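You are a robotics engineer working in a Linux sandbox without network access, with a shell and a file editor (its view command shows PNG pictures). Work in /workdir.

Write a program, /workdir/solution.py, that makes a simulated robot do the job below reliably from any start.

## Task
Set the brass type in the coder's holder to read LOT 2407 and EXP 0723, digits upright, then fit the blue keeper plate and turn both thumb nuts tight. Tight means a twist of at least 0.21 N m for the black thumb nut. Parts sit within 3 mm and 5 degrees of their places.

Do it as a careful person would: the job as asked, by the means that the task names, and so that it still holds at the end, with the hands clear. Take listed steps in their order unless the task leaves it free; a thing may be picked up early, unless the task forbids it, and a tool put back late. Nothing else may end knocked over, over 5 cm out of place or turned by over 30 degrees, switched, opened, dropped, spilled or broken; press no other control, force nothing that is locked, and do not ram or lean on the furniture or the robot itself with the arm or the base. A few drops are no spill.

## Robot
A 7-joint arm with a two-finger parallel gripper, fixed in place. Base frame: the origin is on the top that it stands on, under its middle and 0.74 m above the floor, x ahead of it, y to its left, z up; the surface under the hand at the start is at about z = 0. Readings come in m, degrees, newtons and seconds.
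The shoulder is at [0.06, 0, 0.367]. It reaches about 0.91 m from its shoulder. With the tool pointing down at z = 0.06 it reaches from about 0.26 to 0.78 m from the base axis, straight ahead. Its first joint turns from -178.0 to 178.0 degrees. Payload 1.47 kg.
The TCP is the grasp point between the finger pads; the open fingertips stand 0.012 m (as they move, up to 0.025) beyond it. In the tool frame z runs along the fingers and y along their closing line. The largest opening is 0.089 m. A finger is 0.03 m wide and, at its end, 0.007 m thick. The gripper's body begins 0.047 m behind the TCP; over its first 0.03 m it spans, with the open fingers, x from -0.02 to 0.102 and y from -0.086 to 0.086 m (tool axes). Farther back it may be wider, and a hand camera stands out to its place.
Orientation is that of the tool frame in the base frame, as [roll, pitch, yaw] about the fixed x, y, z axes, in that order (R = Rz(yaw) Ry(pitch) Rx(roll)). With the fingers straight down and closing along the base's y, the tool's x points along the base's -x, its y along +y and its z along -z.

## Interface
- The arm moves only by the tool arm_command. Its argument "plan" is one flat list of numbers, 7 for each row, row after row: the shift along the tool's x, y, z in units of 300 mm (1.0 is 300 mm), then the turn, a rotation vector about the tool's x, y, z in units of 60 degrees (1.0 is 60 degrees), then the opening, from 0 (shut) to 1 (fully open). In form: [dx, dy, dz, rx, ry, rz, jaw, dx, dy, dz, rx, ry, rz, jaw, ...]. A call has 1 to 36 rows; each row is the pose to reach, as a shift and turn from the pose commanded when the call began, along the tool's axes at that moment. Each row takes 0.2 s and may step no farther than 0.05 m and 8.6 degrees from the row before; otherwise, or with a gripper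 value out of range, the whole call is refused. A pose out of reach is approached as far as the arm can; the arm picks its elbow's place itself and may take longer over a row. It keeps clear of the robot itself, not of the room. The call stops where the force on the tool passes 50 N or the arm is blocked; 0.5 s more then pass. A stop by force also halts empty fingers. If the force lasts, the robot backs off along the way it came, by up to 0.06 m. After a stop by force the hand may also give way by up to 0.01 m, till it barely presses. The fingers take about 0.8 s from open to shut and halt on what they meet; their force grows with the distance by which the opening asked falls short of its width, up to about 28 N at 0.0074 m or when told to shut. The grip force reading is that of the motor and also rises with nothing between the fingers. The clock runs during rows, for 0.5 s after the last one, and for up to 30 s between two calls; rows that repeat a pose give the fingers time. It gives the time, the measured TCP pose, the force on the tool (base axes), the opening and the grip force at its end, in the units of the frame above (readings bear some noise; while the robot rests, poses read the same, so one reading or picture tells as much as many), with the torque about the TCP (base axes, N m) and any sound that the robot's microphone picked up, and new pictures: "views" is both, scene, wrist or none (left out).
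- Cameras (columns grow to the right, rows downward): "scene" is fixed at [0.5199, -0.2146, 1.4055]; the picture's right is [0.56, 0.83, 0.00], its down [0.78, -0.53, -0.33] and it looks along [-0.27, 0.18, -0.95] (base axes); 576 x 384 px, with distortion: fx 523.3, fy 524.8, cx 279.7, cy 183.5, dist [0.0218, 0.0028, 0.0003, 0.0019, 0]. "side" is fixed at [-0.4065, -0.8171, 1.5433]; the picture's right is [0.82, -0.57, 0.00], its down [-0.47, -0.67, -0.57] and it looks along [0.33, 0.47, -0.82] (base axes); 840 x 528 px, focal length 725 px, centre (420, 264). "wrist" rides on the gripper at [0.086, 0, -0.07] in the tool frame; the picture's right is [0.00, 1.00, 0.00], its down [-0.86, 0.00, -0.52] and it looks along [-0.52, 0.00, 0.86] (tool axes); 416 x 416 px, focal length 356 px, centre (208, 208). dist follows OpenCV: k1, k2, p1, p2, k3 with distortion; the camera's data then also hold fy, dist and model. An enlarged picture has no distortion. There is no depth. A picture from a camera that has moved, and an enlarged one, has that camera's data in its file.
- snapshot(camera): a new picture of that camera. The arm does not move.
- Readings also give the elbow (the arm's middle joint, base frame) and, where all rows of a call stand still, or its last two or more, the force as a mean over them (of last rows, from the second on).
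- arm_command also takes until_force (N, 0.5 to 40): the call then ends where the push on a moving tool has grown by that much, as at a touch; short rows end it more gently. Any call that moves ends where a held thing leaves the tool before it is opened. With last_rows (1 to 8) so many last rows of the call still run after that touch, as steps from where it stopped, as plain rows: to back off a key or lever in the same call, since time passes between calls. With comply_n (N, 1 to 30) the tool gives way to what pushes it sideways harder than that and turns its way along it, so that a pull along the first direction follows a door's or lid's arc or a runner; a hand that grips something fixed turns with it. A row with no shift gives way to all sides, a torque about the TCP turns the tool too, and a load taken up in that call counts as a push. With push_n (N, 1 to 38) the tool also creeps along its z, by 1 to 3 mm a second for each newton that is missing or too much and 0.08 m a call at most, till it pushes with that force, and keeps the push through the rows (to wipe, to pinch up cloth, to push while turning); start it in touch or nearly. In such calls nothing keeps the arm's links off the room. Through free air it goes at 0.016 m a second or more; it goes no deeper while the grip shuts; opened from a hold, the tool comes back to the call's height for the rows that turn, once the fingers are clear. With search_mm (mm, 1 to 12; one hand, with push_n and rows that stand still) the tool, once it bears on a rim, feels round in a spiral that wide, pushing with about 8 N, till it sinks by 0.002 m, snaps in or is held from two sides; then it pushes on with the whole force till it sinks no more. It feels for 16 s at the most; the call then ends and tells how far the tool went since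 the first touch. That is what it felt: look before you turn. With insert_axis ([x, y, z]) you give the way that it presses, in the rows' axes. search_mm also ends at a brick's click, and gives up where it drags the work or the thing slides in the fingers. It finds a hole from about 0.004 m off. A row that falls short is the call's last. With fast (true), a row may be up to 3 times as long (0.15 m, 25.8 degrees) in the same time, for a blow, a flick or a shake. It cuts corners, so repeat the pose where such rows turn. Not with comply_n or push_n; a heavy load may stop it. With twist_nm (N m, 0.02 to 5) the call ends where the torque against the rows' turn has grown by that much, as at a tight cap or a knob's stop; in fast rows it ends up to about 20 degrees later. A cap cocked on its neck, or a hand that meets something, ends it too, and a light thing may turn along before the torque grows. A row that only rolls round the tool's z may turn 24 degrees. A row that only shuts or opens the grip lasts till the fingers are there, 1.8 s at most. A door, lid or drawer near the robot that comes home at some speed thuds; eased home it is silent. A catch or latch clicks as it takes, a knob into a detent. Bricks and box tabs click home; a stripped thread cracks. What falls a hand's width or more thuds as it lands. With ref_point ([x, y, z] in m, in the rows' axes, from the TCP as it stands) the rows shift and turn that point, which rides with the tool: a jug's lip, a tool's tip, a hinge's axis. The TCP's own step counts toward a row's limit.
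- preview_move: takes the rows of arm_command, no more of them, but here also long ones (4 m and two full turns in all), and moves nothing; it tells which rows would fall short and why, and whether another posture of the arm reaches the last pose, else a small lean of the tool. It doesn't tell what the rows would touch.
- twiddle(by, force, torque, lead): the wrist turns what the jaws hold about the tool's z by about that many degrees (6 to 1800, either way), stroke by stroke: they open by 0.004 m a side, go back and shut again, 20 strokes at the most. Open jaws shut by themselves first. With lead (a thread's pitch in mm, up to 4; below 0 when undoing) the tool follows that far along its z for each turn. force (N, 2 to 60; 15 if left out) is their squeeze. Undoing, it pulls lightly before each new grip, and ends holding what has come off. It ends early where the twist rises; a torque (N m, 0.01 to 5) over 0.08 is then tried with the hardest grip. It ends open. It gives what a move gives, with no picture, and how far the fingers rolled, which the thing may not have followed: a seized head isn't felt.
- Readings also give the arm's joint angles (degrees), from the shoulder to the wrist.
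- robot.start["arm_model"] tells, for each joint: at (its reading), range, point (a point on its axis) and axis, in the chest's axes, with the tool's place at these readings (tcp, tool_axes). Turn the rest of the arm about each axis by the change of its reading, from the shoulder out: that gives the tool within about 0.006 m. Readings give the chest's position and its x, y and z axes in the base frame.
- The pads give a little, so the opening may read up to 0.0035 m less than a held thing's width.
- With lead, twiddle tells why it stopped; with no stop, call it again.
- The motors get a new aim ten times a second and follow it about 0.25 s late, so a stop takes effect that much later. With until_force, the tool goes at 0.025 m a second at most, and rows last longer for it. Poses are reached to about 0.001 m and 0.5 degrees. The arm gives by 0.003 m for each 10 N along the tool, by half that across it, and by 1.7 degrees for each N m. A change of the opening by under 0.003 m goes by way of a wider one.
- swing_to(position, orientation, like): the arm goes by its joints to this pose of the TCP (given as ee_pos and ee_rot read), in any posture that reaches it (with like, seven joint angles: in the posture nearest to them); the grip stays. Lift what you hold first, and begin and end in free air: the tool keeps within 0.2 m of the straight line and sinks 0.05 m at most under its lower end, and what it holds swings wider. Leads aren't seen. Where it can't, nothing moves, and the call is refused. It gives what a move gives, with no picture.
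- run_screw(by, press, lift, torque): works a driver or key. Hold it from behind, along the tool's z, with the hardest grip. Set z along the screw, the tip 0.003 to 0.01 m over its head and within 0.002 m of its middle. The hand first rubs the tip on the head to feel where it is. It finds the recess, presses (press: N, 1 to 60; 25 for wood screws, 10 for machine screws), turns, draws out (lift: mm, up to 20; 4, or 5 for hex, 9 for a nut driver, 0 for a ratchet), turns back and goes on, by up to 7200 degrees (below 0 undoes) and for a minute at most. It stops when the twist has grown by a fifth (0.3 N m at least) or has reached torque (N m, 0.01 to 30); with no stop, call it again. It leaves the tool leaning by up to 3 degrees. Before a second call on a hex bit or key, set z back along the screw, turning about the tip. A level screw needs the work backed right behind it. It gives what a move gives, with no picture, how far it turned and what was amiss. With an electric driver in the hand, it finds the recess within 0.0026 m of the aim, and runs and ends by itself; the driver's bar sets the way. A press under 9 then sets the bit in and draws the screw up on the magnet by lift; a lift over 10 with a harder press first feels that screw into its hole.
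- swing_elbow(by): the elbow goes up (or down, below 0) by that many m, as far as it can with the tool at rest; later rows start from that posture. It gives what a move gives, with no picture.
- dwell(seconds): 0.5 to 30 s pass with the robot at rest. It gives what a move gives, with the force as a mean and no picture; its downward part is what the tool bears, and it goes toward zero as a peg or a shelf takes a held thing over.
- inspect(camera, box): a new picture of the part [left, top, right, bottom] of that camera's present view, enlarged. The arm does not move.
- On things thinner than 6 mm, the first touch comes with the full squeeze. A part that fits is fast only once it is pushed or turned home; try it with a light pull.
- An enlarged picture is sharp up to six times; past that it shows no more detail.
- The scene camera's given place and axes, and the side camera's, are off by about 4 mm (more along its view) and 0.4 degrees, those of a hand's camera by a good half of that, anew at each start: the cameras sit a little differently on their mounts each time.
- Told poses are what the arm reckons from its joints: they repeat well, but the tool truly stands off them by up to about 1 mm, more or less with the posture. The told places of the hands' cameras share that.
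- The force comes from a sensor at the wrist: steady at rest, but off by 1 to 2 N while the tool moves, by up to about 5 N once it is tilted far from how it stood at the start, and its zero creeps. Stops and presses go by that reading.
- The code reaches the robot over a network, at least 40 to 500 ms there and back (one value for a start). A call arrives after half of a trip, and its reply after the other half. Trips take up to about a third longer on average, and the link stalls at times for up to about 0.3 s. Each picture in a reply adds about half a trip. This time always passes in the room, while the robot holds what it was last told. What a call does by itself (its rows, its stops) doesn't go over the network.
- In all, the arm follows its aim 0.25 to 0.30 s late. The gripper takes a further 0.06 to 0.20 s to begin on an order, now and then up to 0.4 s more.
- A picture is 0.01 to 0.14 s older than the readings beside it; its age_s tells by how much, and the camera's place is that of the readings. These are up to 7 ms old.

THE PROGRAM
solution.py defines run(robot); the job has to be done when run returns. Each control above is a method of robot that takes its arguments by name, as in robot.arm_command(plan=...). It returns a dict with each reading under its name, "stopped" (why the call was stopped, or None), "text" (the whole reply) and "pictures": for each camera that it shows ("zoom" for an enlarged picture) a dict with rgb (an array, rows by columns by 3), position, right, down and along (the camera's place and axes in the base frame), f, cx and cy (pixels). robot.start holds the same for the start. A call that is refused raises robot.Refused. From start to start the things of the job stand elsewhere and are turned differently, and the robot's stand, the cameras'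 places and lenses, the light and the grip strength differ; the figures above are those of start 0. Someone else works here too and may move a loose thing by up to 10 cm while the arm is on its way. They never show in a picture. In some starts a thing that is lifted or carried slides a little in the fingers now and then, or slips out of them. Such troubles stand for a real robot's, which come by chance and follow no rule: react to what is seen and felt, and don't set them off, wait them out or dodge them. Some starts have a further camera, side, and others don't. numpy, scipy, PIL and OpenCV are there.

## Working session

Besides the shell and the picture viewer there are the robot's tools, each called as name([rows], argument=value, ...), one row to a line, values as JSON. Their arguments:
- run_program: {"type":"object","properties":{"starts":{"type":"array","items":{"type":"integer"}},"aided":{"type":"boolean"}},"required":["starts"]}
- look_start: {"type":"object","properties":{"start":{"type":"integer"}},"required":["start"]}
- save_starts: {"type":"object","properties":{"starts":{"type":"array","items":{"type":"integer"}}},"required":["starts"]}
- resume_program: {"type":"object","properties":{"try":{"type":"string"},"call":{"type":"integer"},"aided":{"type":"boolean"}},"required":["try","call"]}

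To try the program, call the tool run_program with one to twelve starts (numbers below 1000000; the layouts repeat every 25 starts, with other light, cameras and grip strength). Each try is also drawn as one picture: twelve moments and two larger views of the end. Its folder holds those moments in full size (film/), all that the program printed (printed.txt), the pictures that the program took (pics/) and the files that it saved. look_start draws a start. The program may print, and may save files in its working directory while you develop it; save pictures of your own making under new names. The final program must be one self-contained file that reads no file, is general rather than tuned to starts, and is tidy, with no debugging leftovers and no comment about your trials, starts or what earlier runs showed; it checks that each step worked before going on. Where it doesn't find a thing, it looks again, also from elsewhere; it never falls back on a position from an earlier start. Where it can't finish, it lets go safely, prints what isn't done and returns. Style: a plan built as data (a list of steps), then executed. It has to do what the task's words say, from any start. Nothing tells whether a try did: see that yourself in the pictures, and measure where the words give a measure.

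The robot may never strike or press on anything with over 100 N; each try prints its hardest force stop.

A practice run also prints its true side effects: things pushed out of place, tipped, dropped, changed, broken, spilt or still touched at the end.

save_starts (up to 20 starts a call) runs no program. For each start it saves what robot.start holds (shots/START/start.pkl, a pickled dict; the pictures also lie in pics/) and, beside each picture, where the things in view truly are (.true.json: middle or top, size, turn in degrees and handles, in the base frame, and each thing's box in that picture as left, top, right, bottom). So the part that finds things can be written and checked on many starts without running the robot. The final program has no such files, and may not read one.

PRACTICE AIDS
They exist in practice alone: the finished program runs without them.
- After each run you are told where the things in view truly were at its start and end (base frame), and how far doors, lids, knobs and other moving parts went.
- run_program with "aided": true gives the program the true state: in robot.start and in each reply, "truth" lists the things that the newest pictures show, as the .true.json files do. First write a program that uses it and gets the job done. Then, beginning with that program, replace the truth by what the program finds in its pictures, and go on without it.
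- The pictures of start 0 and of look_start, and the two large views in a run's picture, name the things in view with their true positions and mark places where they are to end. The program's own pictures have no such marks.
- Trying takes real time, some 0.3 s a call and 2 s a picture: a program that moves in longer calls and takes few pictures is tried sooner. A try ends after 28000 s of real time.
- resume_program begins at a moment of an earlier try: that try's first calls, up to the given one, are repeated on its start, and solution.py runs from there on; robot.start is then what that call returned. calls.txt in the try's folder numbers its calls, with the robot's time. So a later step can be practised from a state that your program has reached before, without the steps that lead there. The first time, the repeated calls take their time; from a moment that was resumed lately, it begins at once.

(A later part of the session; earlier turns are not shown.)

run_program(starts=[0,2,3,4,5,6,7,8,9,10,11,16])

```text
start 0: the program ran to its end; ended at 961 s after 425 calls; force stops 14, the hardest at 53 N; side effects: none; picture: runs/018_start0/film.png
truly, at the start (base frame, m): brass number zero middle [0.384, 0.064, 0.018], turned 18.0 degrees; brass number zero middle [0.428, 0.217, 0.018], turned 39.0 degrees; brass number two middle [0.387, 0.276, 0.018], turned 99.0 degrees; brass number two middle [0.398, 0.136, 0.018], turned 70.0 degrees; brass number three middle [0.298, 0.241, 0.022], turned 91.0 degrees; brass number four middle [0.371, 0.018, 0.018], turned -76.0 degrees; brass number seven middle [0.168, 0.359, 0.018], turned 137.0 degrees; brass number seven middle [0.122, 0.355, 0.018], turned 85.0 degrees; blue keeper plate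 middle [0.36, -0.331, 0.02], turned -76.0 degrees; black thumb nut middle [0.382, -0.034, 0.01], turned -38.0 degrees; black thumb nut middle [0.106, -0.317, 0.01], turned -41.0 degrees; leaflet middle [0.55, -0.032, 0.133], turned -90.0 degrees
truly, at the end (base frame, m): brass number zero middle [0.299, -0.059, 0.032], turned -90.0 degrees; brass number zero middle [0.251, -0.023, 0.032], turned -90.0 degrees; brass number two middle [0.251, -0.059, 0.032], turned -90.0 degrees; brass number two middle [0.299, -0.023, 0.032], turned -90.0 degrees; brass number three middle [0.251, -0.077, 0.032], turned -90.0 degrees; brass number four middle [0.299, -0.041, 0.032], turned -90.0 degrees; brass number seven middle [0.299, -0.077, 0.032], turned -90.0 degrees; brass number seven middle [0.251, -0.041, 0.032], turned -90.0 degrees; blue keeper plate middle [0.275, -0.051, 0.05], turned 90.0 degrees; black thumb nut middle [0.275, 0.022, 0.047], turned -13.0 degrees; black thumb nut middle [0.275, -0.122, 0.047], turned 104.0 degrees; leaflet middle [0.55, -0.032, 0.133], turned -90.0 degrees; brass number five middle [0.266, 0.15, 0.022], turned -93.0 degrees; brass number six middle [0.214, 0.149, 0.022], turned -88.0 degrees; brass number one middle [0.317, 0.198, 0.022], turned -84.0 degrees; brass number eight middle [0.213, 0.195, 0.022], turned -90.0 degrees
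Setback (tighten the right thumb nut): the right thumb nut does not come tight
Setback (tighten the right thumb nut): the right thumb nut does not come tight
Done: the holder reads LOT 2407 and EXP 0723, the plate is on and both nuts are tight.
end; real 1239 cpu 49 pics 123

start 2: the program ran to its end; ended at 453 s after 274 calls; force stops 0; side effects: none; picture: runs/018_start2/film.png
truly, at the start (base frame, m): brass number zero middle [0.668, -0.354, 0.018], turned -23.0 degrees; brass number zero middle [0.606, -0.332, 0.018], turned 95.0 degrees; brass number two middle [0.364, -0.178, 0.018], turned 89.0 degrees; brass number two middle [0.741, -0.35, 0.018], turned 127.0 degrees; brass number three middle [0.522, -0.209, 0.022], turned -163.0 degrees; brass number four middle [0.246, -0.431, 0.018], turned 38.0 degrees; brass number seven middle [0.801, -0.157, 0.018], turned 78.0 degrees; brass number seven middle [0.358, -0.399, 0.018], turned 139.0 degrees; blue keeper plate middle [0.009, -0.258, 0.02], turned -141.0 degrees; black thumb nut middle [0.202, -0.135, 0.01], turned -33.0 degrees; black thumb nut middle [0.25, -0.371, 0.01], turned 22.0 degrees; leaflet middle [0.293, -0.561, 0.133], turned -179.0 degrees
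truly, at the end (base frame, m): brass number zero middle [0.377, -0.251, 0.032], turned -180.0 degrees; brass number zero middle [0.341, -0.299, 0.032], turned 180.0 degrees; brass number two middle [0.377, -0.299, 0.032], turned -180.0 degrees; brass number two middle [0.741, -0.35, 0.018], turned 127.0 degrees; brass number three middle [0.522, -0.209, 0.022], turned -163.0 degrees; brass number four middle [0.359, -0.299, 0.032], turned -180.0 degrees; brass number seven middle [0.694, 0.034, 0.01], turned -49.0 degrees; brass number seven middle [0.323, -0.299, 0.032], turned -180.0 degrees; blue keeper plate middle [0.009, -0.258, 0.02], turned -141.0 degrees; black thumb nut middle [0.202, -0.135, 0.01], turned -33.0 degrees; black thumb nut middle [0.25, -0.371, 0.01], turned 22.0 degrees; brass number eight middle [0.565, -0.113, 0.022], turned -170.0 degrees; brass number six middle [0.52, -0.123, 0.022], turned -168.0 degrees; blue type tray middle [0.598, -0.16, 0.007], turned -168.0 degrees; brass number five middle [0.53, -0.174, 0.022], turned -173.0 degrees; brass number one middle [0.586, -0.215, 0.022], turned -164.0 degrees
Setback (set the 7 in place 2 of EXP): the type is not in the fingers
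Setback (set the 7 in place 2 of EXP): the type is out of the hand's reach
Setback (set the 7 in place 2 of EXP): the type is out of the hand's reach
Setback (set the 7 in place 2 of EXP): the type is out of the hand's reach
Setback (set the 7 in place 2 of EXP): the type is out of the hand's reach
Setback (set the 7 in place 2 of EXP): the type is out of the hand's reach
Setback (set the 7 in place 2 of EXP): the type is out of the hand's reach
Not done: set the 7 in place 2 of EXP; set the 2 in place 3 of EXP; set the 3 in place 4 of EXP; read the text over; fit the keeper plate; tighten the left thumb nut; tighten the right thumb nut; take the hand clear
end; real 495 cpu 44 pics 126

start 3: the program ran to its end; ended at 126 s after 88 calls; force stops 0; side effects: none; picture: runs/018_start3/film.png
truly, at the start (base frame, m): brass number zero middle [0.42, -0.168, 0.018], turned 158.0 degrees; brass number zero middle [0.111, 0.238, 0.018], turned 113.0 degrees; brass number two middle [0.418, 0.177, 0.018], turned 12.0 degrees; brass number two middle [0.169, 0.023, 0.018], turned -108.0 degrees; brass number three middle [0.356, 0.204, 0.022], turned -54.0 degrees; brass number four middle [0.31, 0.301, 0.018], turned 144.0 degrees; brass number seven middle [0.424, -0.019, 0.018], turned 178.0 degrees; brass number seven middle [0.156, -0.044, 0.018], turned -33.0 degrees; blue keeper plate middle [0.483, -0.453, 0.02], turned -173.0 degrees; black thumb nut middle [0.18, -0.445, 0.01], turned 30.0 degrees; black thumb nut middle [0.116, -0.298, 0.01], turned -149.0 degrees; leaflet middle [0.562, -0.134, 0.133], turned -88.0 degrees
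truly, at the end (base frame, m): brass number zero middle [0.42, -0.168, 0.018], turned 158.0 degrees; brass number zero middle [0.111, 0.238, 0.018], turned 113.0 degrees; brass number two middle [0.418, 0.177, 0.018], turned 12.0 degrees; brass number two middle [0.169, 0.023, 0.018], turned -108.0 degrees; brass number three middle [0.356, 0.204, 0.022], turned -54.0 degrees; brass number four middle [0.31, 0.301, 0.018], turned 144.0 degrees; brass number seven middle [0.424, -0.019, 0.018], turned 178.0 degrees; brass number seven middle [0.156, -0.044, 0.018], turned -33.0 degrees; blue keeper plate middle [0.483, -0.453, 0.02], turned -173.0 degrees; black thumb nut middle [0.18, -0.445, 0.01], turned 30.0 degrees; black thumb nut middle [0.116, -0.298, 0.01], turned -149.0 degrees; brass number six middle [0.267, 0.081, 0.022], turned -87.0 degrees; brass number eight middle [0.265, 0.127, 0.022], turned -89.0 degrees; brass number five middle [0.319, 0.083, 0.022], turned -92.0 degrees; blue type tray middle [0.315, 0.152, 0.007], turned -87.0 degrees; brass number one middle [0.368, 0.132, 0.022], turned -83.0 degrees
Setback (bring out hemmed-in type): swing_to was refused: it found no way there; nothing moved
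Setback (bring out hemmed-in type): swing_to was refused: it found no way there; nothing moved
Setback (bring out hemmed-in type): swing_to was refused: it found no way there; nothing moved
Setback (bring out hemmed-in type): swing_to was refused: it found no way there; nothing moved
Setback (bring out hemmed-in type): swing_to was refused: it found no way there; nothing moved
Setback (bring out hemmed-in type): swing_to was refused: it found no way there; nothing moved
Setback (bring out hemmed-in type): swing_to was refused: it found no way there; nothing moved
Not done: bring out hemmed-in type; set the 2 in place 1 of LOT; set the 4 in place 2 of LOT; set the 0 in place 3 of LOT; set the 7 in place 4 of LOT; set the 0 in place 1 of EXP; set the 7 in place 2 of EXP; set the 2 in place 3 of EXP; set the 3 in place 4 of EXP; read the text over; fit the keeper plate; tighten the left thumb nut; tighten the right thumb nut; take the hand clear
end; real 154 cpu 23 pics 38

start 4: the program ran to its end; ended at 708 s after 351 calls; force stops 0; side effects: none; picture: runs/018_start4/film.png
truly, at the start (base frame, m): brass number zero middle [0.421, 0.022, 0.018], turned 21.0 degrees; brass number zero middle [0.235, 0.231, 0.022], turned -93.0 degrees; brass number two middle [0.123, 0.312, 0.018], turned -16.0 degrees; brass number two middle [0.336, 0.138, 0.022], turned -98.0 degrees; brass number three middle [0.31, 0.424, 0.018], turned 10.0 degrees; brass number four middle [0.377, 0.027, 0.018], turned -46.0 degrees; brass number seven middle [0.394, 0.412, 0.018], turned 30.0 degrees; brass number seven middle [0.408, 0.14, 0.018], turned 41.0 degrees; blue keeper plate middle [0.222, -0.412, 0.02], turned 29.0 degrees; black thumb nut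 middle [0.097, -0.287, 0.01], turned 29.0 degrees; black thumb nut middle [0.381, -0.159, 0.01], turned -20.0 degrees; leaflet middle [0.547, 0.085, 0.133], turned -90.0 degrees; brass number one middle [0.335, 0.194, 0.022], turned -84.0 degrees; brass number five middle [0.284, 0.146, 0.022], turned -93.0 degrees; brass number six middle [0.232, 0.145, 0.022], turned -88.0 degrees; blue type tray middle [0.282, 0.215, 0.007], turned -88.0 degrees
truly, at the end (base frame, m): brass number zero middle [0.299, -0.059, 0.032], turned -90.0 degrees; brass number zero middle [0.251, -0.023, 0.032], turned -90.0 degrees; brass number two middle [0.251, -0.059, 0.032], turned -90.0 degrees; brass number two middle [0.299, -0.023, 0.032], turned -90.0 degrees; brass number three middle [0.251, -0.077, 0.032], turned -90.0 degrees; brass number four middle [0.299, -0.041, 0.032], turned -90.0 degrees; brass number seven middle [0.251, -0.041, 0.032], turned -90.0 degrees; brass number seven middle [0.299, -0.077, 0.032], turned -90.0 degrees; blue keeper plate middle [0.275, -0.051, 0.05], turned 90.0 degrees; black thumb nut middle [0.097, -0.287, 0.01], turned 29.0 degrees; black thumb nut middle [0.381, -0.159, 0.01], turned -20.0 degrees; leaflet middle [0.547, 0.085, 0.133], turned -90.0 degrees; brass number five middle [0.284, 0.146, 0.022], turned -93.0 degrees; brass number six middle [0.232, 0.145, 0.022], turned -88.0 degrees; brass number one middle [0.335, 0.194, 0.022], turned -84.0 degrees
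Setback (tighten the left thumb nut): the nut is out of the hand's reach
Setback (tighten the left thumb nut): the nut is out of the hand's reach
Setback (tighten the left thumb nut): the nut is out of the hand's reach
Setback (tighten the left thumb nut): the nut is out of the hand's reach
Setback (tighten the left thumb nut): the nut is out of the hand's reach
Setback (tighten the left thumb nut): the nut is out of the hand's reach
Setback (tighten the left thumb nut): the nut is out of the hand's reach
Not done: tighten the left thumb nut; tighten the right thumb nut; take the hand clear
end; real 3120 cpu 2148 pics 133

start 5: the program ran to its end; ended at 855 s after 397 calls; force stops 0; side effects: none; picture: runs/018_start5/film.png
truly, at the start (base frame, m): brass number zero middle [0.737, -0.337, 0.018], turned 45.0 degrees; brass number zero middle [0.441, -0.324, 0.022], turned 105.0 degrees; brass number two middle [0.67, -0.146, 0.018], turned 16.0 degrees; brass number two middle [0.498, -0.421, 0.018], turned 73.0 degrees; brass number three middle [0.547, -0.428, 0.018], turned 97.0 degrees; brass number four middle [0.262, -0.408, 0.018], turned -107.0 degrees; brass number seven middle [0.597, -0.13, 0.018], turned 37.0 degrees; brass number seven middle [0.354, -0.386, 0.018], turned -118.0 degrees; blue keeper plate middle [-0.001, -0.318, 0.02], turned -42.0 degrees; black thumb nut middle [0.202, -0.019, 0.01], turned 52.0 degrees; black thumb nut middle [0.127, -0.194, 0.01], turned 69.0 degrees; leaflet middle [0.233, -0.56, 0.133], turned 180.0 degrees; brass number five middle [0.462, -0.269, 0.022], turned 177.0 degrees; brass number six middle [0.46, -0.217, 0.022], turned -178.0 degrees; brass number one middle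 [0.51, -0.319, 0.022], turned -174.0 degrees; brass number eight middle [0.506, -0.215, 0.022], turned -180.0 degrees
truly, at the end (base frame, m): brass number zero middle [0.277, -0.251, 0.032], turned 180.0 degrees; brass number zero middle [0.241, -0.299, 0.032], turned -180.0 degrees; brass number two middle [0.241, -0.251, 0.032], turned 179.0 degrees; brass number two middle [0.277, -0.299, 0.032], turned -180.0 degrees; brass number three middle [0.223, -0.251, 0.032], turned -180.0 degrees; brass number four middle [0.259, -0.299, 0.032], turned 180.0 degrees; brass number seven middle [0.259, -0.251, 0.032], turned -180.0 degrees; brass number seven middle [0.223, -0.299, 0.032], turned -180.0 degrees; blue keeper plate middle [0.25, -0.275, 0.05], turned 0.0 degrees; black thumb nut middle [0.178, -0.275, 0.047], turned -8.0 degrees; black thumb nut middle [0.322, -0.275, 0.047], turned -93.0 degrees; leaflet middle [0.233, -0.56, 0.133], turned 180.0 degrees; brass number five middle [0.462, -0.269, 0.022], turned 177.0 degrees; brass number six middle [0.46, -0.217, 0.022], turned -178.0 degrees; brass number eight middle [0.506, -0.215, 0.022], turned -180.0 degrees; brass number one middle [0.51, -0.319, 0.022], turned -174.0 degrees
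Done: the holder reads LOT 2407 and EXP 0723, the plate is on and both nuts are tight.
end; real 960 cpu 40 pics 114

start 6: the program ran to its end; ended at 815 s after 681 calls; force stops 0; side effects: none; picture: runs/018_start6/film.png
truly, at the start (base frame, m): brass number zero middle [0.224, 0.713, 0.018], turned 22.0 degrees; brass number zero middle [0.405, 0.6, 0.018], turned -117.0 degrees; brass number two middle [0.378, 0.201, 0.018], turned 69.0 degrees; brass number two middle [0.092, 0.582, 0.018], turned -92.0 degrees; brass number three middle [0.135, 0.316, 0.018], turned 60.0 degrees; brass number four middle [0.368, 0.266, 0.018], turned 157.0 degrees; brass number seven middle [0.422, 0.307, 0.018], turned -92.0 degrees; brass number seven middle [0.417, 0.381, 0.018], turned 29.0 degrees; blue keeper plate middle [0.312, -0.082, 0.02], turned 152.0 degrees; black thumb nut middle [0.35, 0.073, 0.01], turned 60.0 degrees; black thumb nut middle [0.214, 0.032, 0.01], turned 69.0 degrees; brass number six middle [0.228, 0.466, 0.022], turned -90.0 degrees; brass number five middle [0.28, 0.466, 0.022], turned -95.0 degrees; brass number eight middle [0.228, 0.512, 0.022], turned -92.0 degrees; brass number one middle [0.332, 0.512, 0.022], turned -86.0 degrees; blue type tray middle [0.28, 0.535, 0.007], turned -90.0 degrees
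truly, at the end (base frame, m): brass number zero middle [0.251, 0.277, 0.032], turned -90.0 degrees; brass number zero middle [0.299, 0.241, 0.032], turned -90.0 degrees; brass number two middle [0.299, 0.277, 0.032], turned -90.0 degrees; brass number two middle [0.251, 0.241, 0.032], turned -90.0 degrees; brass number three middle [0.251, 0.223, 0.032], turned -91.0 degrees; brass number four middle [0.299, 0.259, 0.032], turned -90.0 degrees; brass number seven middle [0.299, 0.223, 0.032], turned -90.0 degrees; brass number seven middle [0.251, 0.259, 0.032], turned -90.0 degrees; blue keeper plate middle [0.312, -0.082, 0.02], turned 152.0 degrees; black thumb nut middle [0.35, 0.073, 0.01], turned 60.0 degrees; black thumb nut middle [0.214, 0.032, 0.01], turned 69.0 degrees
Setback (read the text over): the 0 in place 1 of EXP is not home
Setback (read the text over): no loose type 0 was found
Setback (read the text over): no loose type 0 was found
Setback (read the text over): no loose type 0 was found
Setback (read the text over): no loose type 0 was found
Setback (read the text over): no loose type 0 was found
Setback (read the text over): no loose type 0 was found
Not done: read the text over; fit the keeper plate; tighten the left thumb nut; tighten the right thumb nut; take the hand clear
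end; real 1185 cpu 158 pics 357

start 7: the program ran to its end; ended at 1006 s after 755 calls; force stops 0; side effects: none; picture: runs/018_start7/film.png
truly, at the start (base frame, m): brass number zero middle [0.77, 0.102, 0.018], turned -107.0 degrees; brass number zero middle [0.685, 0.186, 0.018], turned 16.0 degrees; brass number two middle [0.683, 0.133, 0.018], turned -61.0 degrees; brass number two middle [0.826, 0.147, 0.018], turned 144.0 degrees; brass number three middle [0.612, 0.281, 0.022], turned -24.0 degrees; brass number four middle [0.52, -0.061, 0.018], turned 112.0 degrees; brass number seven middle [0.617, 0.379, 0.022], turned -93.0 degrees; brass number seven middle [0.758, 0.371, 0.018], turned -93.0 degrees; blue keeper plate middle [0.186, -0.297, 0.02], turned -68.0 degrees; black thumb nut middle [0.218, -0.025, 0.01], turned 124.0 degrees; black thumb nut middle [0.358, 0.101, 0.01], turned -50.0 degrees; leaflet middle [0.631, -0.146, 0.133], turned -138.0 degrees
truly, at the end (base frame, m): brass number zero middle [0.444, 0.089, 0.032], turned -135.0 degrees; brass number zero middle [0.452, 0.03, 0.032], turned -135.0 degrees; brass number two middle [0.478, 0.055, 0.032], turned -135.0 degrees; brass number two middle [0.418, 0.063, 0.032], turned -135.0 degrees; brass number three middle [0.406, 0.051, 0.032], turned -135.0 degrees; brass number four middle [0.465, 0.042, 0.032], turned -135.0 degrees; brass number seven middle [0.44, 0.017, 0.032], turned -135.0 degrees; brass number seven middle [0.432, 0.076, 0.032], turned -135.0 degrees; blue keeper plate middle [0.186, -0.297, 0.02], turned -68.0 degrees; black thumb nut middle [0.218, -0.025, 0.01], turned 124.0 degrees; black thumb nut middle [0.358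, 0.101, 0.01], turned -50.0 degrees
Setback (read the text over): the 0 in place 1 of EXP does not show in its seat
Setback (read the text over): no loose type 0 was found
Setback (read the text over): no loose type 0 was found
Setback (read the text over): no loose type 0 was found
Setback (read the text over): no loose type 0 was found
Setback (read the text over): no loose type 0 was found
Setback (read the text over): no loose type 0 was found
Not done: read the text over; fit the keeper plate; tighten the left thumb nut; tighten the right thumb nut; take the hand clear
end; real 1394 cpu 205 pics 400

start 8: the program ran to its end; ended at 298 s after 125 calls; force stops 0; side effects: none; picture: runs/018_start8/film.png
truly, at the start (base frame, m): brass number zero middle [0.214, 0.279, 0.018], turned 104.0 degrees; brass number zero middle [0.196, -0.061, 0.018], turned 110.0 degrees; brass number two middle [0.38, -0.172, 0.018], turned -128.0 degrees; brass number two middle [0.405, 0.192, 0.018], turned 119.0 degrees; brass number three middle [0.306, 0.001, 0.018], turned 101.0 degrees; brass number four middle [0.215, 0.185, 0.022], turned -56.0 degrees; brass number seven middle [0.486, 0.179, 0.018], turned -131.0 degrees; brass number seven middle [0.404, -0.075, 0.018], turned -20.0 degrees; blue keeper plate middle [0.298, -0.497, 0.02], turned 112.0 degrees; black thumb nut middle [0.368, -0.283, 0.01], turned 146.0 degrees; black thumb nut middle [0.167, -0.471, 0.01], turned 23.0 degrees
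truly, at the end (base frame, m): brass number zero middle [0.214, 0.279, 0.018], turned 104.0 degrees; brass number zero middle [0.196, -0.061, 0.018], turned 110.0 degrees; brass number two middle [0.38, -0.172, 0.018], turned -128.0 degrees; brass number two middle [0.405, 0.192, 0.018], turned 119.0 degrees; brass number three middle [0.306, 0.001, 0.018], turned 101.0 degrees; brass number four middle [0.215, 0.185, 0.022], turned -56.0 degrees; brass number seven middle [0.486, 0.179, 0.018], turned -131.0 degrees; brass number seven middle [0.404, -0.075, 0.018], turned -20.0 degrees; blue keeper plate middle [0.298, -0.497, 0.02], turned 112.0 degrees; black thumb nut middle [0.368, -0.283, 0.01], turned 146.0 degrees; black thumb nut middle [0.167, -0.471, 0.01], turned 23.0 degrees; brass number six middle [0.228, 0.066, 0.022], turned -90.0 degrees; brass number five middle [0.28, 0.066, 0.022], turned -95.0 degrees; brass number eight middle [0.228, 0.112, 0.022], turned -92.0 degrees; brass number one middle [0.332, 0.112, 0.022], turned -86.0 degrees; blue type tray middle [0.28, 0.135, 0.007], turned -90.0 degrees
Setback (bring out hemmed-in type): the hand did not get down to the type
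Setback (bring out hemmed-in type): the hand did not get down to the type
Setback (bring out hemmed-in type): the hand did not get down to the type
Setback (bring out hemmed-in type): the hand did not get down to the type
Setback (bring out hemmed-in type): the hand did not get down to the type
Setback (bring out hemmed-in type): the hand did not get down to the type
Setback (bring out hemmed-in type): the hand did not get down to the type
Not done: bring out hemmed-in type; set the 2 in place 1 of LOT; set the 4 in place 2 of LOT; set the 0 in place 3 of LOT; set the 7 in place 4 of LOT; set the 0 in place 1 of EXP; set the 7 in place 2 of EXP; set the 2 in place 3 of EXP; set the 3 in place 4 of EXP; read the text over; fit the keeper plate; tighten the left thumb nut; tighten the right thumb nut; take the hand clear
end; real 6763 cpu 6169 pics 53

start 9: the program ran to its end; ended at 874 s after 736 calls; force stops 0; side effects: none; picture: runs/018_start9/film.png
truly, at the start (base frame, m): brass number zero middle [0.647, 0.172, 0.022], turned -65.0 degrees; brass number zero middle [0.563, -0.017, 0.018], turned -121.0 degrees; brass number two middle [0.658, 0.448, 0.018], turned -125.0 degrees; brass number two middle [0.603, 0.177, 0.022], turned 84.0 degrees; brass number three middle [0.477, 0.236, 0.018], turned -94.0 degrees; brass number four middle [0.852, 0.255, 0.018], turned 36.0 degrees; brass number seven middle [0.648, 0.093, 0.018], turned -153.0 degrees; brass number seven middle [0.574, 0.053, 0.018], turned 151.0 degrees; blue keeper plate middle [0.326, -0.274, 0.02], turned 16.0 degrees; black thumb nut middle [0.172, -0.007, 0.01], turned -106.0 degrees; black thumb nut middle [0.257, -0.123, 0.01], turned -60.0 degrees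; leaflet middle [0.658, -0.123, 0.133], turned -138.0 degrees
truly, at the end (base frame, m): brass number zero middle [0.444, 0.089, 0.032], turned -135.0 degrees; brass number zero middle [0.453, 0.029, 0.032], turned -135.0 degrees; brass number two middle [0.419, 0.064, 0.032], turned -135.0 degrees; brass number two middle [0.478, 0.055, 0.032], turned -135.0 degrees; brass number three middle [0.406, 0.051, 0.032], turned -135.0 degrees; brass number four middle [0.465, 0.042, 0.032], turned -135.0 degrees; brass number seven middle [0.431, 0.076, 0.032], turned -135.0 degrees; brass number seven middle [0.44, 0.017, 0.032], turned -135.0 degrees; blue keeper plate middle [0.326, -0.274, 0.02], turned 16.0 degrees; black thumb nut middle [0.172, -0.007, 0.01], turned -106.0 degrees; black thumb nut middle [0.257, -0.123, 0.01], turned -60.0 degrees
Setback (read the text over): the 0 in place 1 of EXP does not show in its seat
Setback (read the text over): no loose type 0 was found
Setback (read the text over): no loose type 0 was found
Setback (read the text over): no loose type 0 was found
Setback (read the text over): no loose type 0 was found
Setback (read the text over): no loose type 0 was found
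Setback (read the text over): no loose type 0 was found
Not done: read the text over; fit the keeper plate; tighten the left thumb nut; tighten the right thumb nut; take the hand clear
end; real 1334 cpu 228 pics 394

start 10: the program ran to its end; ended at 963 s after 389 calls; force stops 3, the hardest at 50 N; side effects: none; picture: runs/018_start10/film.png
truly, at the start (base frame, m): brass number zero middle [0.258, 0.275, 0.018], turned 155.0 degrees; brass number zero middle [0.49, 0.042, 0.018], turned 161.0 degrees; brass number two middle [0.378, 0.187, 0.018], turned -75.0 degrees; brass number two middle [0.03, 0.273, 0.018], turned -163.0 degrees; brass number three middle [0.462, 0.109, 0.018], turned -140.0 degrees; brass number four middle [0.245, 0.37, 0.018], turned -55.0 degrees; brass number seven middle [0.326, 0.248, 0.018], turned 157.0 degrees; brass number seven middle [0.304, 0.353, 0.018], turned 158.0 degrees; blue keeper plate middle [0.675, -0.13, 0.02], turned -175.0 degrees; black thumb nut middle [0.324, -0.166, 0.01], turned -148.0 degrees; black thumb nut middle [0.469, -0.312, 0.01], turned -153.0 degrees; leaflet middle [0.553, 0.22, 0.133], turned -43.0 degrees; brass number five middle [0.239, 0.154, 0.022], turned -44.0 degrees; brass number six middle [0.206, 0.114, 0.022], turned -39.0 degrees; brass number one middle [0.237, 0.223, 0.022], turned -35.0 degrees; brass number eight middle [0.171, 0.143, 0.022], turned -41.0 degrees
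truly, at the end (base frame, m): brass number zero middle [0.335, 0.02, 0.032], turned -45.0 degrees; brass number zero middle [0.395, 0.029, 0.032], turned -45.0 degrees; brass number two middle [0.369, 0.054, 0.032], turned -45.0 degrees; brass number two middle [0.361, -0.006, 0.032], turned -45.0 degrees; brass number three middle [0.373, -0.018, 0.032], turned -45.0 degrees; brass number four middle [0.382, 0.041, 0.032], turned -45.0 degrees; brass number seven middle [0.407, 0.015, 0.032], turned -45.0 degrees; brass number seven middle [0.348, 0.007, 0.032], turned -45.0 degrees; blue keeper plate middle [0.371, 0.017, 0.05], turned 135.0 degrees; black thumb nut middle [0.32, 0.069, 0.047], turned 28.0 degrees; black thumb nut middle [0.422, -0.033, 0.047], turned -157.0 degrees; leaflet middle [0.553, 0.22, 0.133], turned -43.0 degrees; brass number six middle [0.206, 0.114, 0.022], turned -39.0 degrees; brass number five middle [0.239, 0.154, 0.022], turned -44.0 degrees; brass number eight middle [0.171, 0.143, 0.022], turned -41.0 degrees; brass number one middle [0.237, 0.223, 0.022], turned -35.0 degrees
Done: the holder reads LOT 2407 and EXP 0723, the plate is on and both nuts are tight.
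end; real 1006 cpu 31 pics 110

start 11: the program ran to its end; ended at 934 s after 426 calls; force stops 13, the hardest at 56 N; side effects: none; picture: runs/018_start11/film.png
truly, at the start (base frame, m): brass number zero middle [0.163, 0.358, 0.018], turned 87.0 degrees; brass number zero middle [0.418, 0.149, 0.018], turned -86.0 degrees; brass number two middle [0.404, 0.029, 0.018], turned 40.0 degrees; brass number two middle [0.169, 0.086, 0.018], turned -146.0 degrees; brass number three middle [0.402, 0.067, 0.018], turned -3.0 degrees; brass number four middle [0.398, 0.284, 0.018], turned 49.0 degrees; brass number seven middle [0.443, 0.346, 0.018], turned 126.0 degrees; brass number seven middle [0.407, 0.223, 0.018], turned 100.0 degrees; blue keeper plate middle [0.428, -0.332, 0.02], turned 117.0 degrees; black thumb nut middle [0.282, -0.242, 0.01], turned 90.0 degrees; black thumb nut middle [0.117, -0.348, 0.01], turned -1.0 degrees; leaflet middle [0.553, 0.027, 0.133], turned -93.0 degrees
truly, at the end (base frame, m): brass number zero middle [0.251, -0.023, 0.032], turned -90.0 degrees; brass number zero middle [0.299, -0.059, 0.032], turned -90.0 degrees; brass number two middle [0.299, -0.023, 0.032], turned -89.0 degrees; brass number two middle [0.251, -0.059, 0.032], turned -90.0 degrees; brass number three middle [0.251, -0.077, 0.032], turned -90.0 degrees; brass number four middle [0.299, -0.041, 0.032], turned -90.0 degrees; brass number seven middle [0.251, -0.041, 0.032], turned -90.0 degrees; brass number seven middle [0.299, -0.077, 0.032], turned -90.0 degrees; blue keeper plate middle [0.275, -0.05, 0.05], turned 90.0 degrees; black thumb nut middle [0.275, 0.022, 0.047], turned 2.0 degrees; black thumb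 nut middle [0.275, -0.122, 0.047], turned 109.0 degrees; leaflet middle [0.553, 0.027, 0.133], turned -93.0 degrees; brass number five middle [0.28, 0.166, 0.022], turned -95.0 degrees; brass number six middle [0.228, 0.166, 0.022], turned -90.0 degrees; brass number eight middle [0.228, 0.212, 0.022], turned -92.0 degrees; brass number one middle [0.332, 0.212, 0.022], turned -86.0 degrees
Setback (tighten the right thumb nut): the right thumb nut does not come tight
Setback (tighten the right thumb nut): the right thumb nut does not come tight
Done: the holder reads LOT 2407 and EXP 0723, the plate is on and both nuts are tight.
end; real 1120 cpu 48 pics 119

start 16: the program ran to its end; ended at 643 s after 487 calls; force stops 0; side effects: none; picture: runs/018_start16/film.png
truly, at the start (base frame, m): brass number zero middle [0.22, 0.135, 0.01], turned -125.0 degrees; brass number zero middle [0.195, 0.182, 0.018], turned 28.0 degrees; brass number two middle [0.647, -0.14, 0.018], turned -52.0 degrees; brass number two middle [0.4, 0.006, 0.022], turned -13.0 degrees; brass number three middle [0.435, 0.143, 0.018], turned -39.0 degrees; brass number four middle [0.529, -0.015, 0.018], turned 50.0 degrees; brass number seven middle [0.325, 0.24, 0.018], turned 16.0 degrees; brass number seven middle [0.488, -0.035, 0.018], turned -30.0 degrees; blue keeper plate middle [0.734, -0.418, 0.02], turned -32.0 degrees; black thumb nut middle [0.454, -0.309, 0.01], turned 169.0 degrees; black thumb nut middle [0.382, -0.331, 0.01], turned 32.0 degrees; brass number six middle [0.327, -0.075, 0.022], turned -45.0 degrees; brass number five middle [0.363, -0.038, 0.022], turned -50.0 degrees; brass number eight middle [0.294, -0.042, 0.022],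 turned -47.0 degrees; brass number one middle [0.368, 0.031, 0.022], turned -41.0 degrees; blue type tray middle [0.315, 0.011, 0.007], turned -45.0 degrees
truly, at the end (base frame, m): brass number zero middle [0.267, 0.244, 0.01], turned 86.0 degrees; brass number zero middle [0.536, -0.184, 0.032], turned -45.0 degrees; brass number two middle [0.511, -0.158, 0.032], turned -44.0 degrees; brass number two middle [0.4, 0.006, 0.022], turned -13.0 degrees; brass number three middle [0.435, 0.143, 0.018], turned -39.0 degrees; brass number four middle [0.523, -0.171, 0.032], turned -45.0 degrees; brass number seven middle [0.325, 0.24, 0.018], turned 16.0 degrees; brass number seven middle [0.549, -0.196, 0.032], turned -45.0 degrees; blue keeper plate middle [0.734, -0.418, 0.02], turned -32.0 degrees; black thumb nut middle [0.454, -0.309, 0.01], turned 169.0 degrees; black thumb nut middle [0.382, -0.331, 0.01], turned 32.0 degrees; brass number one middle [0.368, 0.031, 0.022], turned -41.0 degrees; blue type tray middle [0.315, 0.011, 0.007], turned -45.0 degrees; brass number eight middle [0.294, -0.042, 0.022], turned -47.0 degrees; brass number five middle [0.363, -0.038, 0.022], turned -50.0 degrees; brass number six middle [0.327, -0.075, 0.022], turned -45.0 degrees
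Setback (set the 0 in place 1 of EXP): the type could not be taken
Setback (set the 0 in place 1 of EXP): the type could not be taken
Setback (set the 0 in place 1 of EXP): the type could not be taken
Setback (set the 0 in place 1 of EXP): the type could not be taken
Setback (set the 0 in place 1 of EXP): the type could not be taken
Setback (set the 0 in place 1 of EXP): the type could not be taken
Setback (set the 0 in place 1 of EXP): the type could not be taken
Not done: set the 0 in place 1 of EXP; set the 7 in place 2 of EXP; set the 2 in place 3 of EXP; set the 3 in place 4 of EXP; read the text over; fit the keeper plate; tighten the left thumb nut; tighten the right thumb nut; take the hand clear
end; real 826 cpu 117 pics 196
```

```bash
cd /workdir; for n in 0 10; do echo "--- $n"; sed -n '/tighten the left/,$p' runs/018_start$n/trace.txt | cut -c1-250 | head -42; done
```

```text
--- 0
431s #296 == tighten the left thumb nut
437s #303 confirm nut None None [-0.7 -0.8 -0.4] r[ 0. -0.  0.]
451s #310 took nut None (0, '') w 0.0293 q5 0
454s #312 RAISED swing_to was refused: it found no way there; nothing moved swing_to [ 40.  14. -47. 157. -66.  -9.  -4.] [417.   17.7 101.8] y66.0 l163.2 [  83.   23.  -92.  155. -136.  -34.   42.] [275.8  21.7 139. ]
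458s #315   measure nut None [-1.   0.3 -0.2] r[0.7 1.  0. ] pic 99
464s #319   pressed [-0.8  1.   7. ] r[ 0.3 -0.   0.1] F [1.5, 0.9, -0.9] [0.01, 0.27, -0.02] q5 -113
469s #322   measure nut None [ 0.8  1.6 -1.3] r[ 0.5 -0.1 -0. ] pic 100
536s #324 CALL twiddle   [] F [-0.2, 0.5, 0.0] [-0.06, -0.01, -0.01] w 0.0449 900.0 [275.9  22.   72.6] y70.0 l179.1
536s #325   measure nut None [-1.9  0.5 -4.1] r[-0.6  0.3 -0. ] pic 101
598s #327 CALL twiddle   [] F [-0.2, 0.1, 0.0] [-0.01, -0.01, -0.01] w 0.0445 900.0 [275.4  21.8  72.2] y69.5 l179.3
598s #328   measure nut None [-2.   0.6 -3.5] r[-0.5  0.6 -0. ] pic 102
657s #331 CALL twiddle  the twist at the wrist rose to the torque asked for [] F [-0.8, 0.3, 0.0] [-0.03, -0.09, 0.0] w 0.0445 392.0 [274.8  21.8  67.8] y177.6 l179.6
657s #332   measure nut None [ 0.  -0.4 -0.3] r[-0.6 -0.3 -0. ] pic 103
659s #333 == tighten the right thumb nut
668s #337 swing off by 12 [-82.   4.   0. 160.  -0.  16.  78.] [-70.   4. -12. 160.   3.  17.  76.]
668s #339 confirm nut None None [ 0.3 -0.5 -0.1] r[-0.  0. -0.]
676s #344 took nut None (0, '') w 0.03 q5 4
679s #346   measure nut None [-1.2  0.1 -1.2] r[-0.2  0.5 -0. ] pic 106
686s #350   pressed [-1.5  0.6  6.6] r[-0.   0.  -0.1] F [-3.0, 0.4, 0.1] [-0.04, 0.03, 0.01] q5 6
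691s #353   measure nut None [ 0.4  1.6 -1.7] r[ 0.4 -0.2  0. ] pic 107
702s #356 CALL twiddle  the force on the tool passed its limit at 50 N (the readings are from after the stop); the commanded pose is n [] F [-3.1, 0.8, 4.3] [-0.05, 0.1, 0.0] w 0.0296 140.0 [ 274.1 -121.8   76.4] y162.3 l179.9
702s #357   measure nut None [ 0.2 -0.  -0.1] r[ 0.1  0.  -0. ] pic 108
725s #359 CALL twiddle  the force on the tool passed its limit at 50 N (the readings are from after the stop); the commanded pose is n [] F [-4.3, 2.3, 10.1] [0.04, -0.02, 0.0] w 0.0289 293.0 [ 274.6 -121.7   80.7] y-154.5 l179.4
725s #360   measure nut None [-0.4  0.9 -1.5] r[ 0.6  0.2 -0. ] pic 109
736s #362 CALL twiddle  the force on the tool passed its limit at 50 N (the readings are from after the stop); the commanded pose is n [] F [1.7, -0.7, -7.5] [-0.06, -0.12, 0.01] w 0.0289 63.0 [ 274.3 -122.6   76.8] y-124.4 l179.9
736s #363   measure nut None [-0.9  1.  -1. ] r[ 0.6  0.3 -0. ] pic 110
745s #365 CALL twiddle  the force on the tool passed its limit at 53 N (the readings are from after the stop); the commanded pose is n [] F [0.9, 0.1, -4.1] [0.04, -0.09, -0.01] w 0.0289 113.0 [ 274.1 -121.8   69.9] y-168.3 l179.6
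745s #366   measure nut None [-0.2  0.5 -0.1] r[ 0.2 -0.1  0. ] pic 111
800s #368 CALL twiddle  the force on the tool passed its limit at 50 N (the readings are from after the stop); the commanded pose is n [] F [-0.1, 2.0, 1.6] [0.04, -0.04, -0.01] w 0.0289 748.0 [ 274.8 -122.3   75.4] y-105.8 l179.6
800s #369   measure nut None [-1.3  0.8 -3.3] r[ 0.2  0.4 -0. ] pic 112
812s #373 CALL twiddle  the force on the tool passed its limit at 50 N (the readings are from after the stop); the commanded pose is n [] F [-1.1, 1.6, 3.1] [0.05, -0.03, 0.0] w 0.0289 87.0 [ 273.9 -122.6   73.5] y-148.0 l179.8
812s #374   measure nut None [-0.2  0.8 -0.4] r[ 0.5  0.1 -0. ] pic 113
821s #376 CALL twiddle  the force on the tool passed its limit at 50 N (the readings are from after the stop); the commanded pose is n [] F [1.2, 1.9, -1.0] [-0.09, -0.14, -0.03] w 0.0289 20.0 [ 274.6 -121.7   74.3] y-76.1 l179.9
821s #376 >> Setback (tighten the right thumb nut): the right thumb nut does not come tight
827s #380   measure nut None [-0.7 -1.8 -1.3] r[-1.4  0.4 -0. ] pic 114
839s #385 CALL twiddle  the force on the tool passed its limit at 50 N (the readings are from after the stop); the commanded pose is n [] F [-3.5, 0.4, 10.0] [-0.07, 0.19, 0.03] w 0.0289 201.0 [ 275.4 -122.1   68.8] y170.7 l179.4
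839s #386   measure nut None [0.3 0.  0.3] r[ 0.  -0.2 -0. ] pic 115
844s #387 CALL arm_command   ['out of reach, approached as far as the arm can: row 12 (row 12: joint 7 at its end (1 is at the shoulder); short by 0.0 m and 6.0 degrees)'] F [-4.8, 1.6, 0.8] [-0.01, 0.02, -0.03] w 0.0296 None [ 275.3 -121.9   69.9] y
844s #388 CALL arm_command   ['out of reach, approached as far as the arm can: row 1 (row 1: joint 7 at its end (1 is at the shoulder); short by 0.0 m and 6.0 degrees)'] F [-4.0, 0.1, -0.1] [0.0, 0.03, 0.0] w 0.0296 None [ 275.3 -122.5   69.9] y96.3 
845s #389 CALL arm_command   ['out of reach, approached as far as the arm can: row 1 (row 1: joint 7 at its end (1 is at the shoulder); short by 0.0 m and 6.0 degrees)'] F [-4.0, 1.2, -0.6] [0.02, 0.05, -0.01] w 0.0296 None [ 275.4 -122.7   69.9] y96
846s #390 CALL arm_command   ['out of reach, approached as far as the arm can: row 1 (row 1: joint 7 at its end (1 is at the shoulder); short by 0.0 m and 6.0 degrees)'] F [-4.5, 0.5, 1.8] [-0.01, 0.05, 0.01] w 0.0296 None [ 275.  -123.4   69.6] y95.
847s #391 CALL arm_command   ['out of reach, approached as far as the arm can: row 1 (row 1: joint 7 at its end (1 is at the shoulder); short by 0.001 m and 6.0 degrees)'] F [-4.1, 0.8, -0.2] [-0.07, 0.04, 0.01] w 0.0296 None [ 275.  -123.5   69.3] y
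--- 10
519s #305 == tighten the left thumb nut
525s #310 confirm nut None None [-0.7 -1.1  0.1] r[-0.  0. -0.]
537s #315 took nut None (0, '') w 0.03 q5 0
542s #317   measure nut None [-0.2  0.5  0.2] r[0.4 0.8 0. ] pic 96
554s #324   pressed [0.5 0.7 6.9] r[ 0.3  0.  -0. ] F [-0.7, 1.1, 1.4] [-0.14, 0.1, 0.01] q5 7
571s #330   measure nut None [ 1.3 -0.  -1.2] r[ 0.8 -0.8 -0. ] pic 97
593s #333 CALL twiddle  the force on the tool passed its limit at 50 N (the readings are from after the stop); the commanded pose is n [] F [0.0, 0.4, 0.0] [-0.04, 0.02, 0.01] w 0.0288 319.0 [320.2  68.4  81.1] y-164.9 l179.5
593s #334   measure nut None [-1.5  0.1 -2.7] r[ 0.3 -0.5 -0. ] pic 98
618s #337 CALL twiddle  the force on the tool passed its limit at 50 N (the readings are from after the stop); the commanded pose is n [] F [-2.1, 0.2, 3.4] [-0.19, 0.04, -0.01] w 0.0288 319.0 [320.1  68.5  78.4] y-149.4 l179.3
618s #338   measure nut None [-1.4 -0.1 -1.9] r[ 0.3 -0.1 -0. ] pic 99
634s #344 CALL twiddle  the force on the tool passed its limit at 50 N (the readings are from after the stop); the commanded pose is n [] F [2.5, 2.4, -1.4] [-0.08, -0.03, 0.02] w 0.0288 40.0 [321.   67.7  76.3] y-63.3 l179.4
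634s #345   measure nut None [-0.3  0.8 -1.6] r[0.4 0.1 0. ] pic 100
691s #348 CALL twiddle   [] F [-0.3, 0.7, -0.8] [-0.1, -0.05, 0.01] w 0.0444 900.0 [320.2  68.1  68.7] y-176.5 l179.7
691s #349   measure nut None [-1.6 -0.1 -4.4] r[ 0.  -0.4  0. ] pic 101
755s #351 CALL twiddle  the twist at the wrist rose to the torque asked for [] F [0.0, 0.4, -0.6] [-0.07, 0.01, 0.01] w 0.0447 679.0 [320.6  69.1  70. ] y-123.0 l179.8
755s #352   measure nut None [-1.2 -0.3 -3.5] r[ 0.2 -0.  -0. ] pic 102
758s #353 == tighten the right thumb nut
765s #358 confirm nut None None [-6.  2.  0.] r[   0.    0. -160.]
776s #364 took nut None (0, '') w 0.03 q5 2
778s #366   measure nut None [-0.7  0.4 -0. ] r[-0.3  0.6 -0. ] pic 105
784s #368   pressed [-0.4  0.5  7.2] r[-0.3  0.1 -0.1] F [-0.6, 0.7, -0.6] [-0.05, -0.05, 0.01] q5 -6
790s #371   measure nut None [-1.4 -0.9 -0.7] r[ 0.2 -0.  -0. ] pic 106
863s #377 CALL twiddle   [] F [-0.1, 0.8, -0.5] [-0.12, -0.02, 0.02] w 0.0447 900.0 [421.6 -32.9  74.9] y-46.0 l179.2
863s #378   measure nut None [-1.1  0.4 -5.2] r[-0.2  0.7 -0. ] pic 107
929s #382 CALL twiddle   [] F [0.0, 0.3, -0.4] [-0.06, 0.0, 0.01] w 0.0447 900.0 [422.1 -33.   71.3] y-45.7 l179.6
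929s #383   measure nut None [-0.8  0.3 -4.5] r[-0.3  0.5 -0. ] pic 108
959s #386 CALL twiddle  the twist at the wrist rose to the torque asked for [] F [0.0, 1.1, -0.4] [-0.17, 0.0, 0.02] w 0.0444 269.0 [422.4 -32.7  70.5] y-82.0 l179.6
959s #387   measure nut None [-0.5  0.1 -2.2] r[ 0.1  0.6 -0. ] pic 109
961s #388 == take the hand clear
963s #389 >> Done: the holder reads LOT 2407 and EXP 0723, the plate is on and both nuts are tight.
963s #389 >> end; real 1006 cpu 31 pics 110
```

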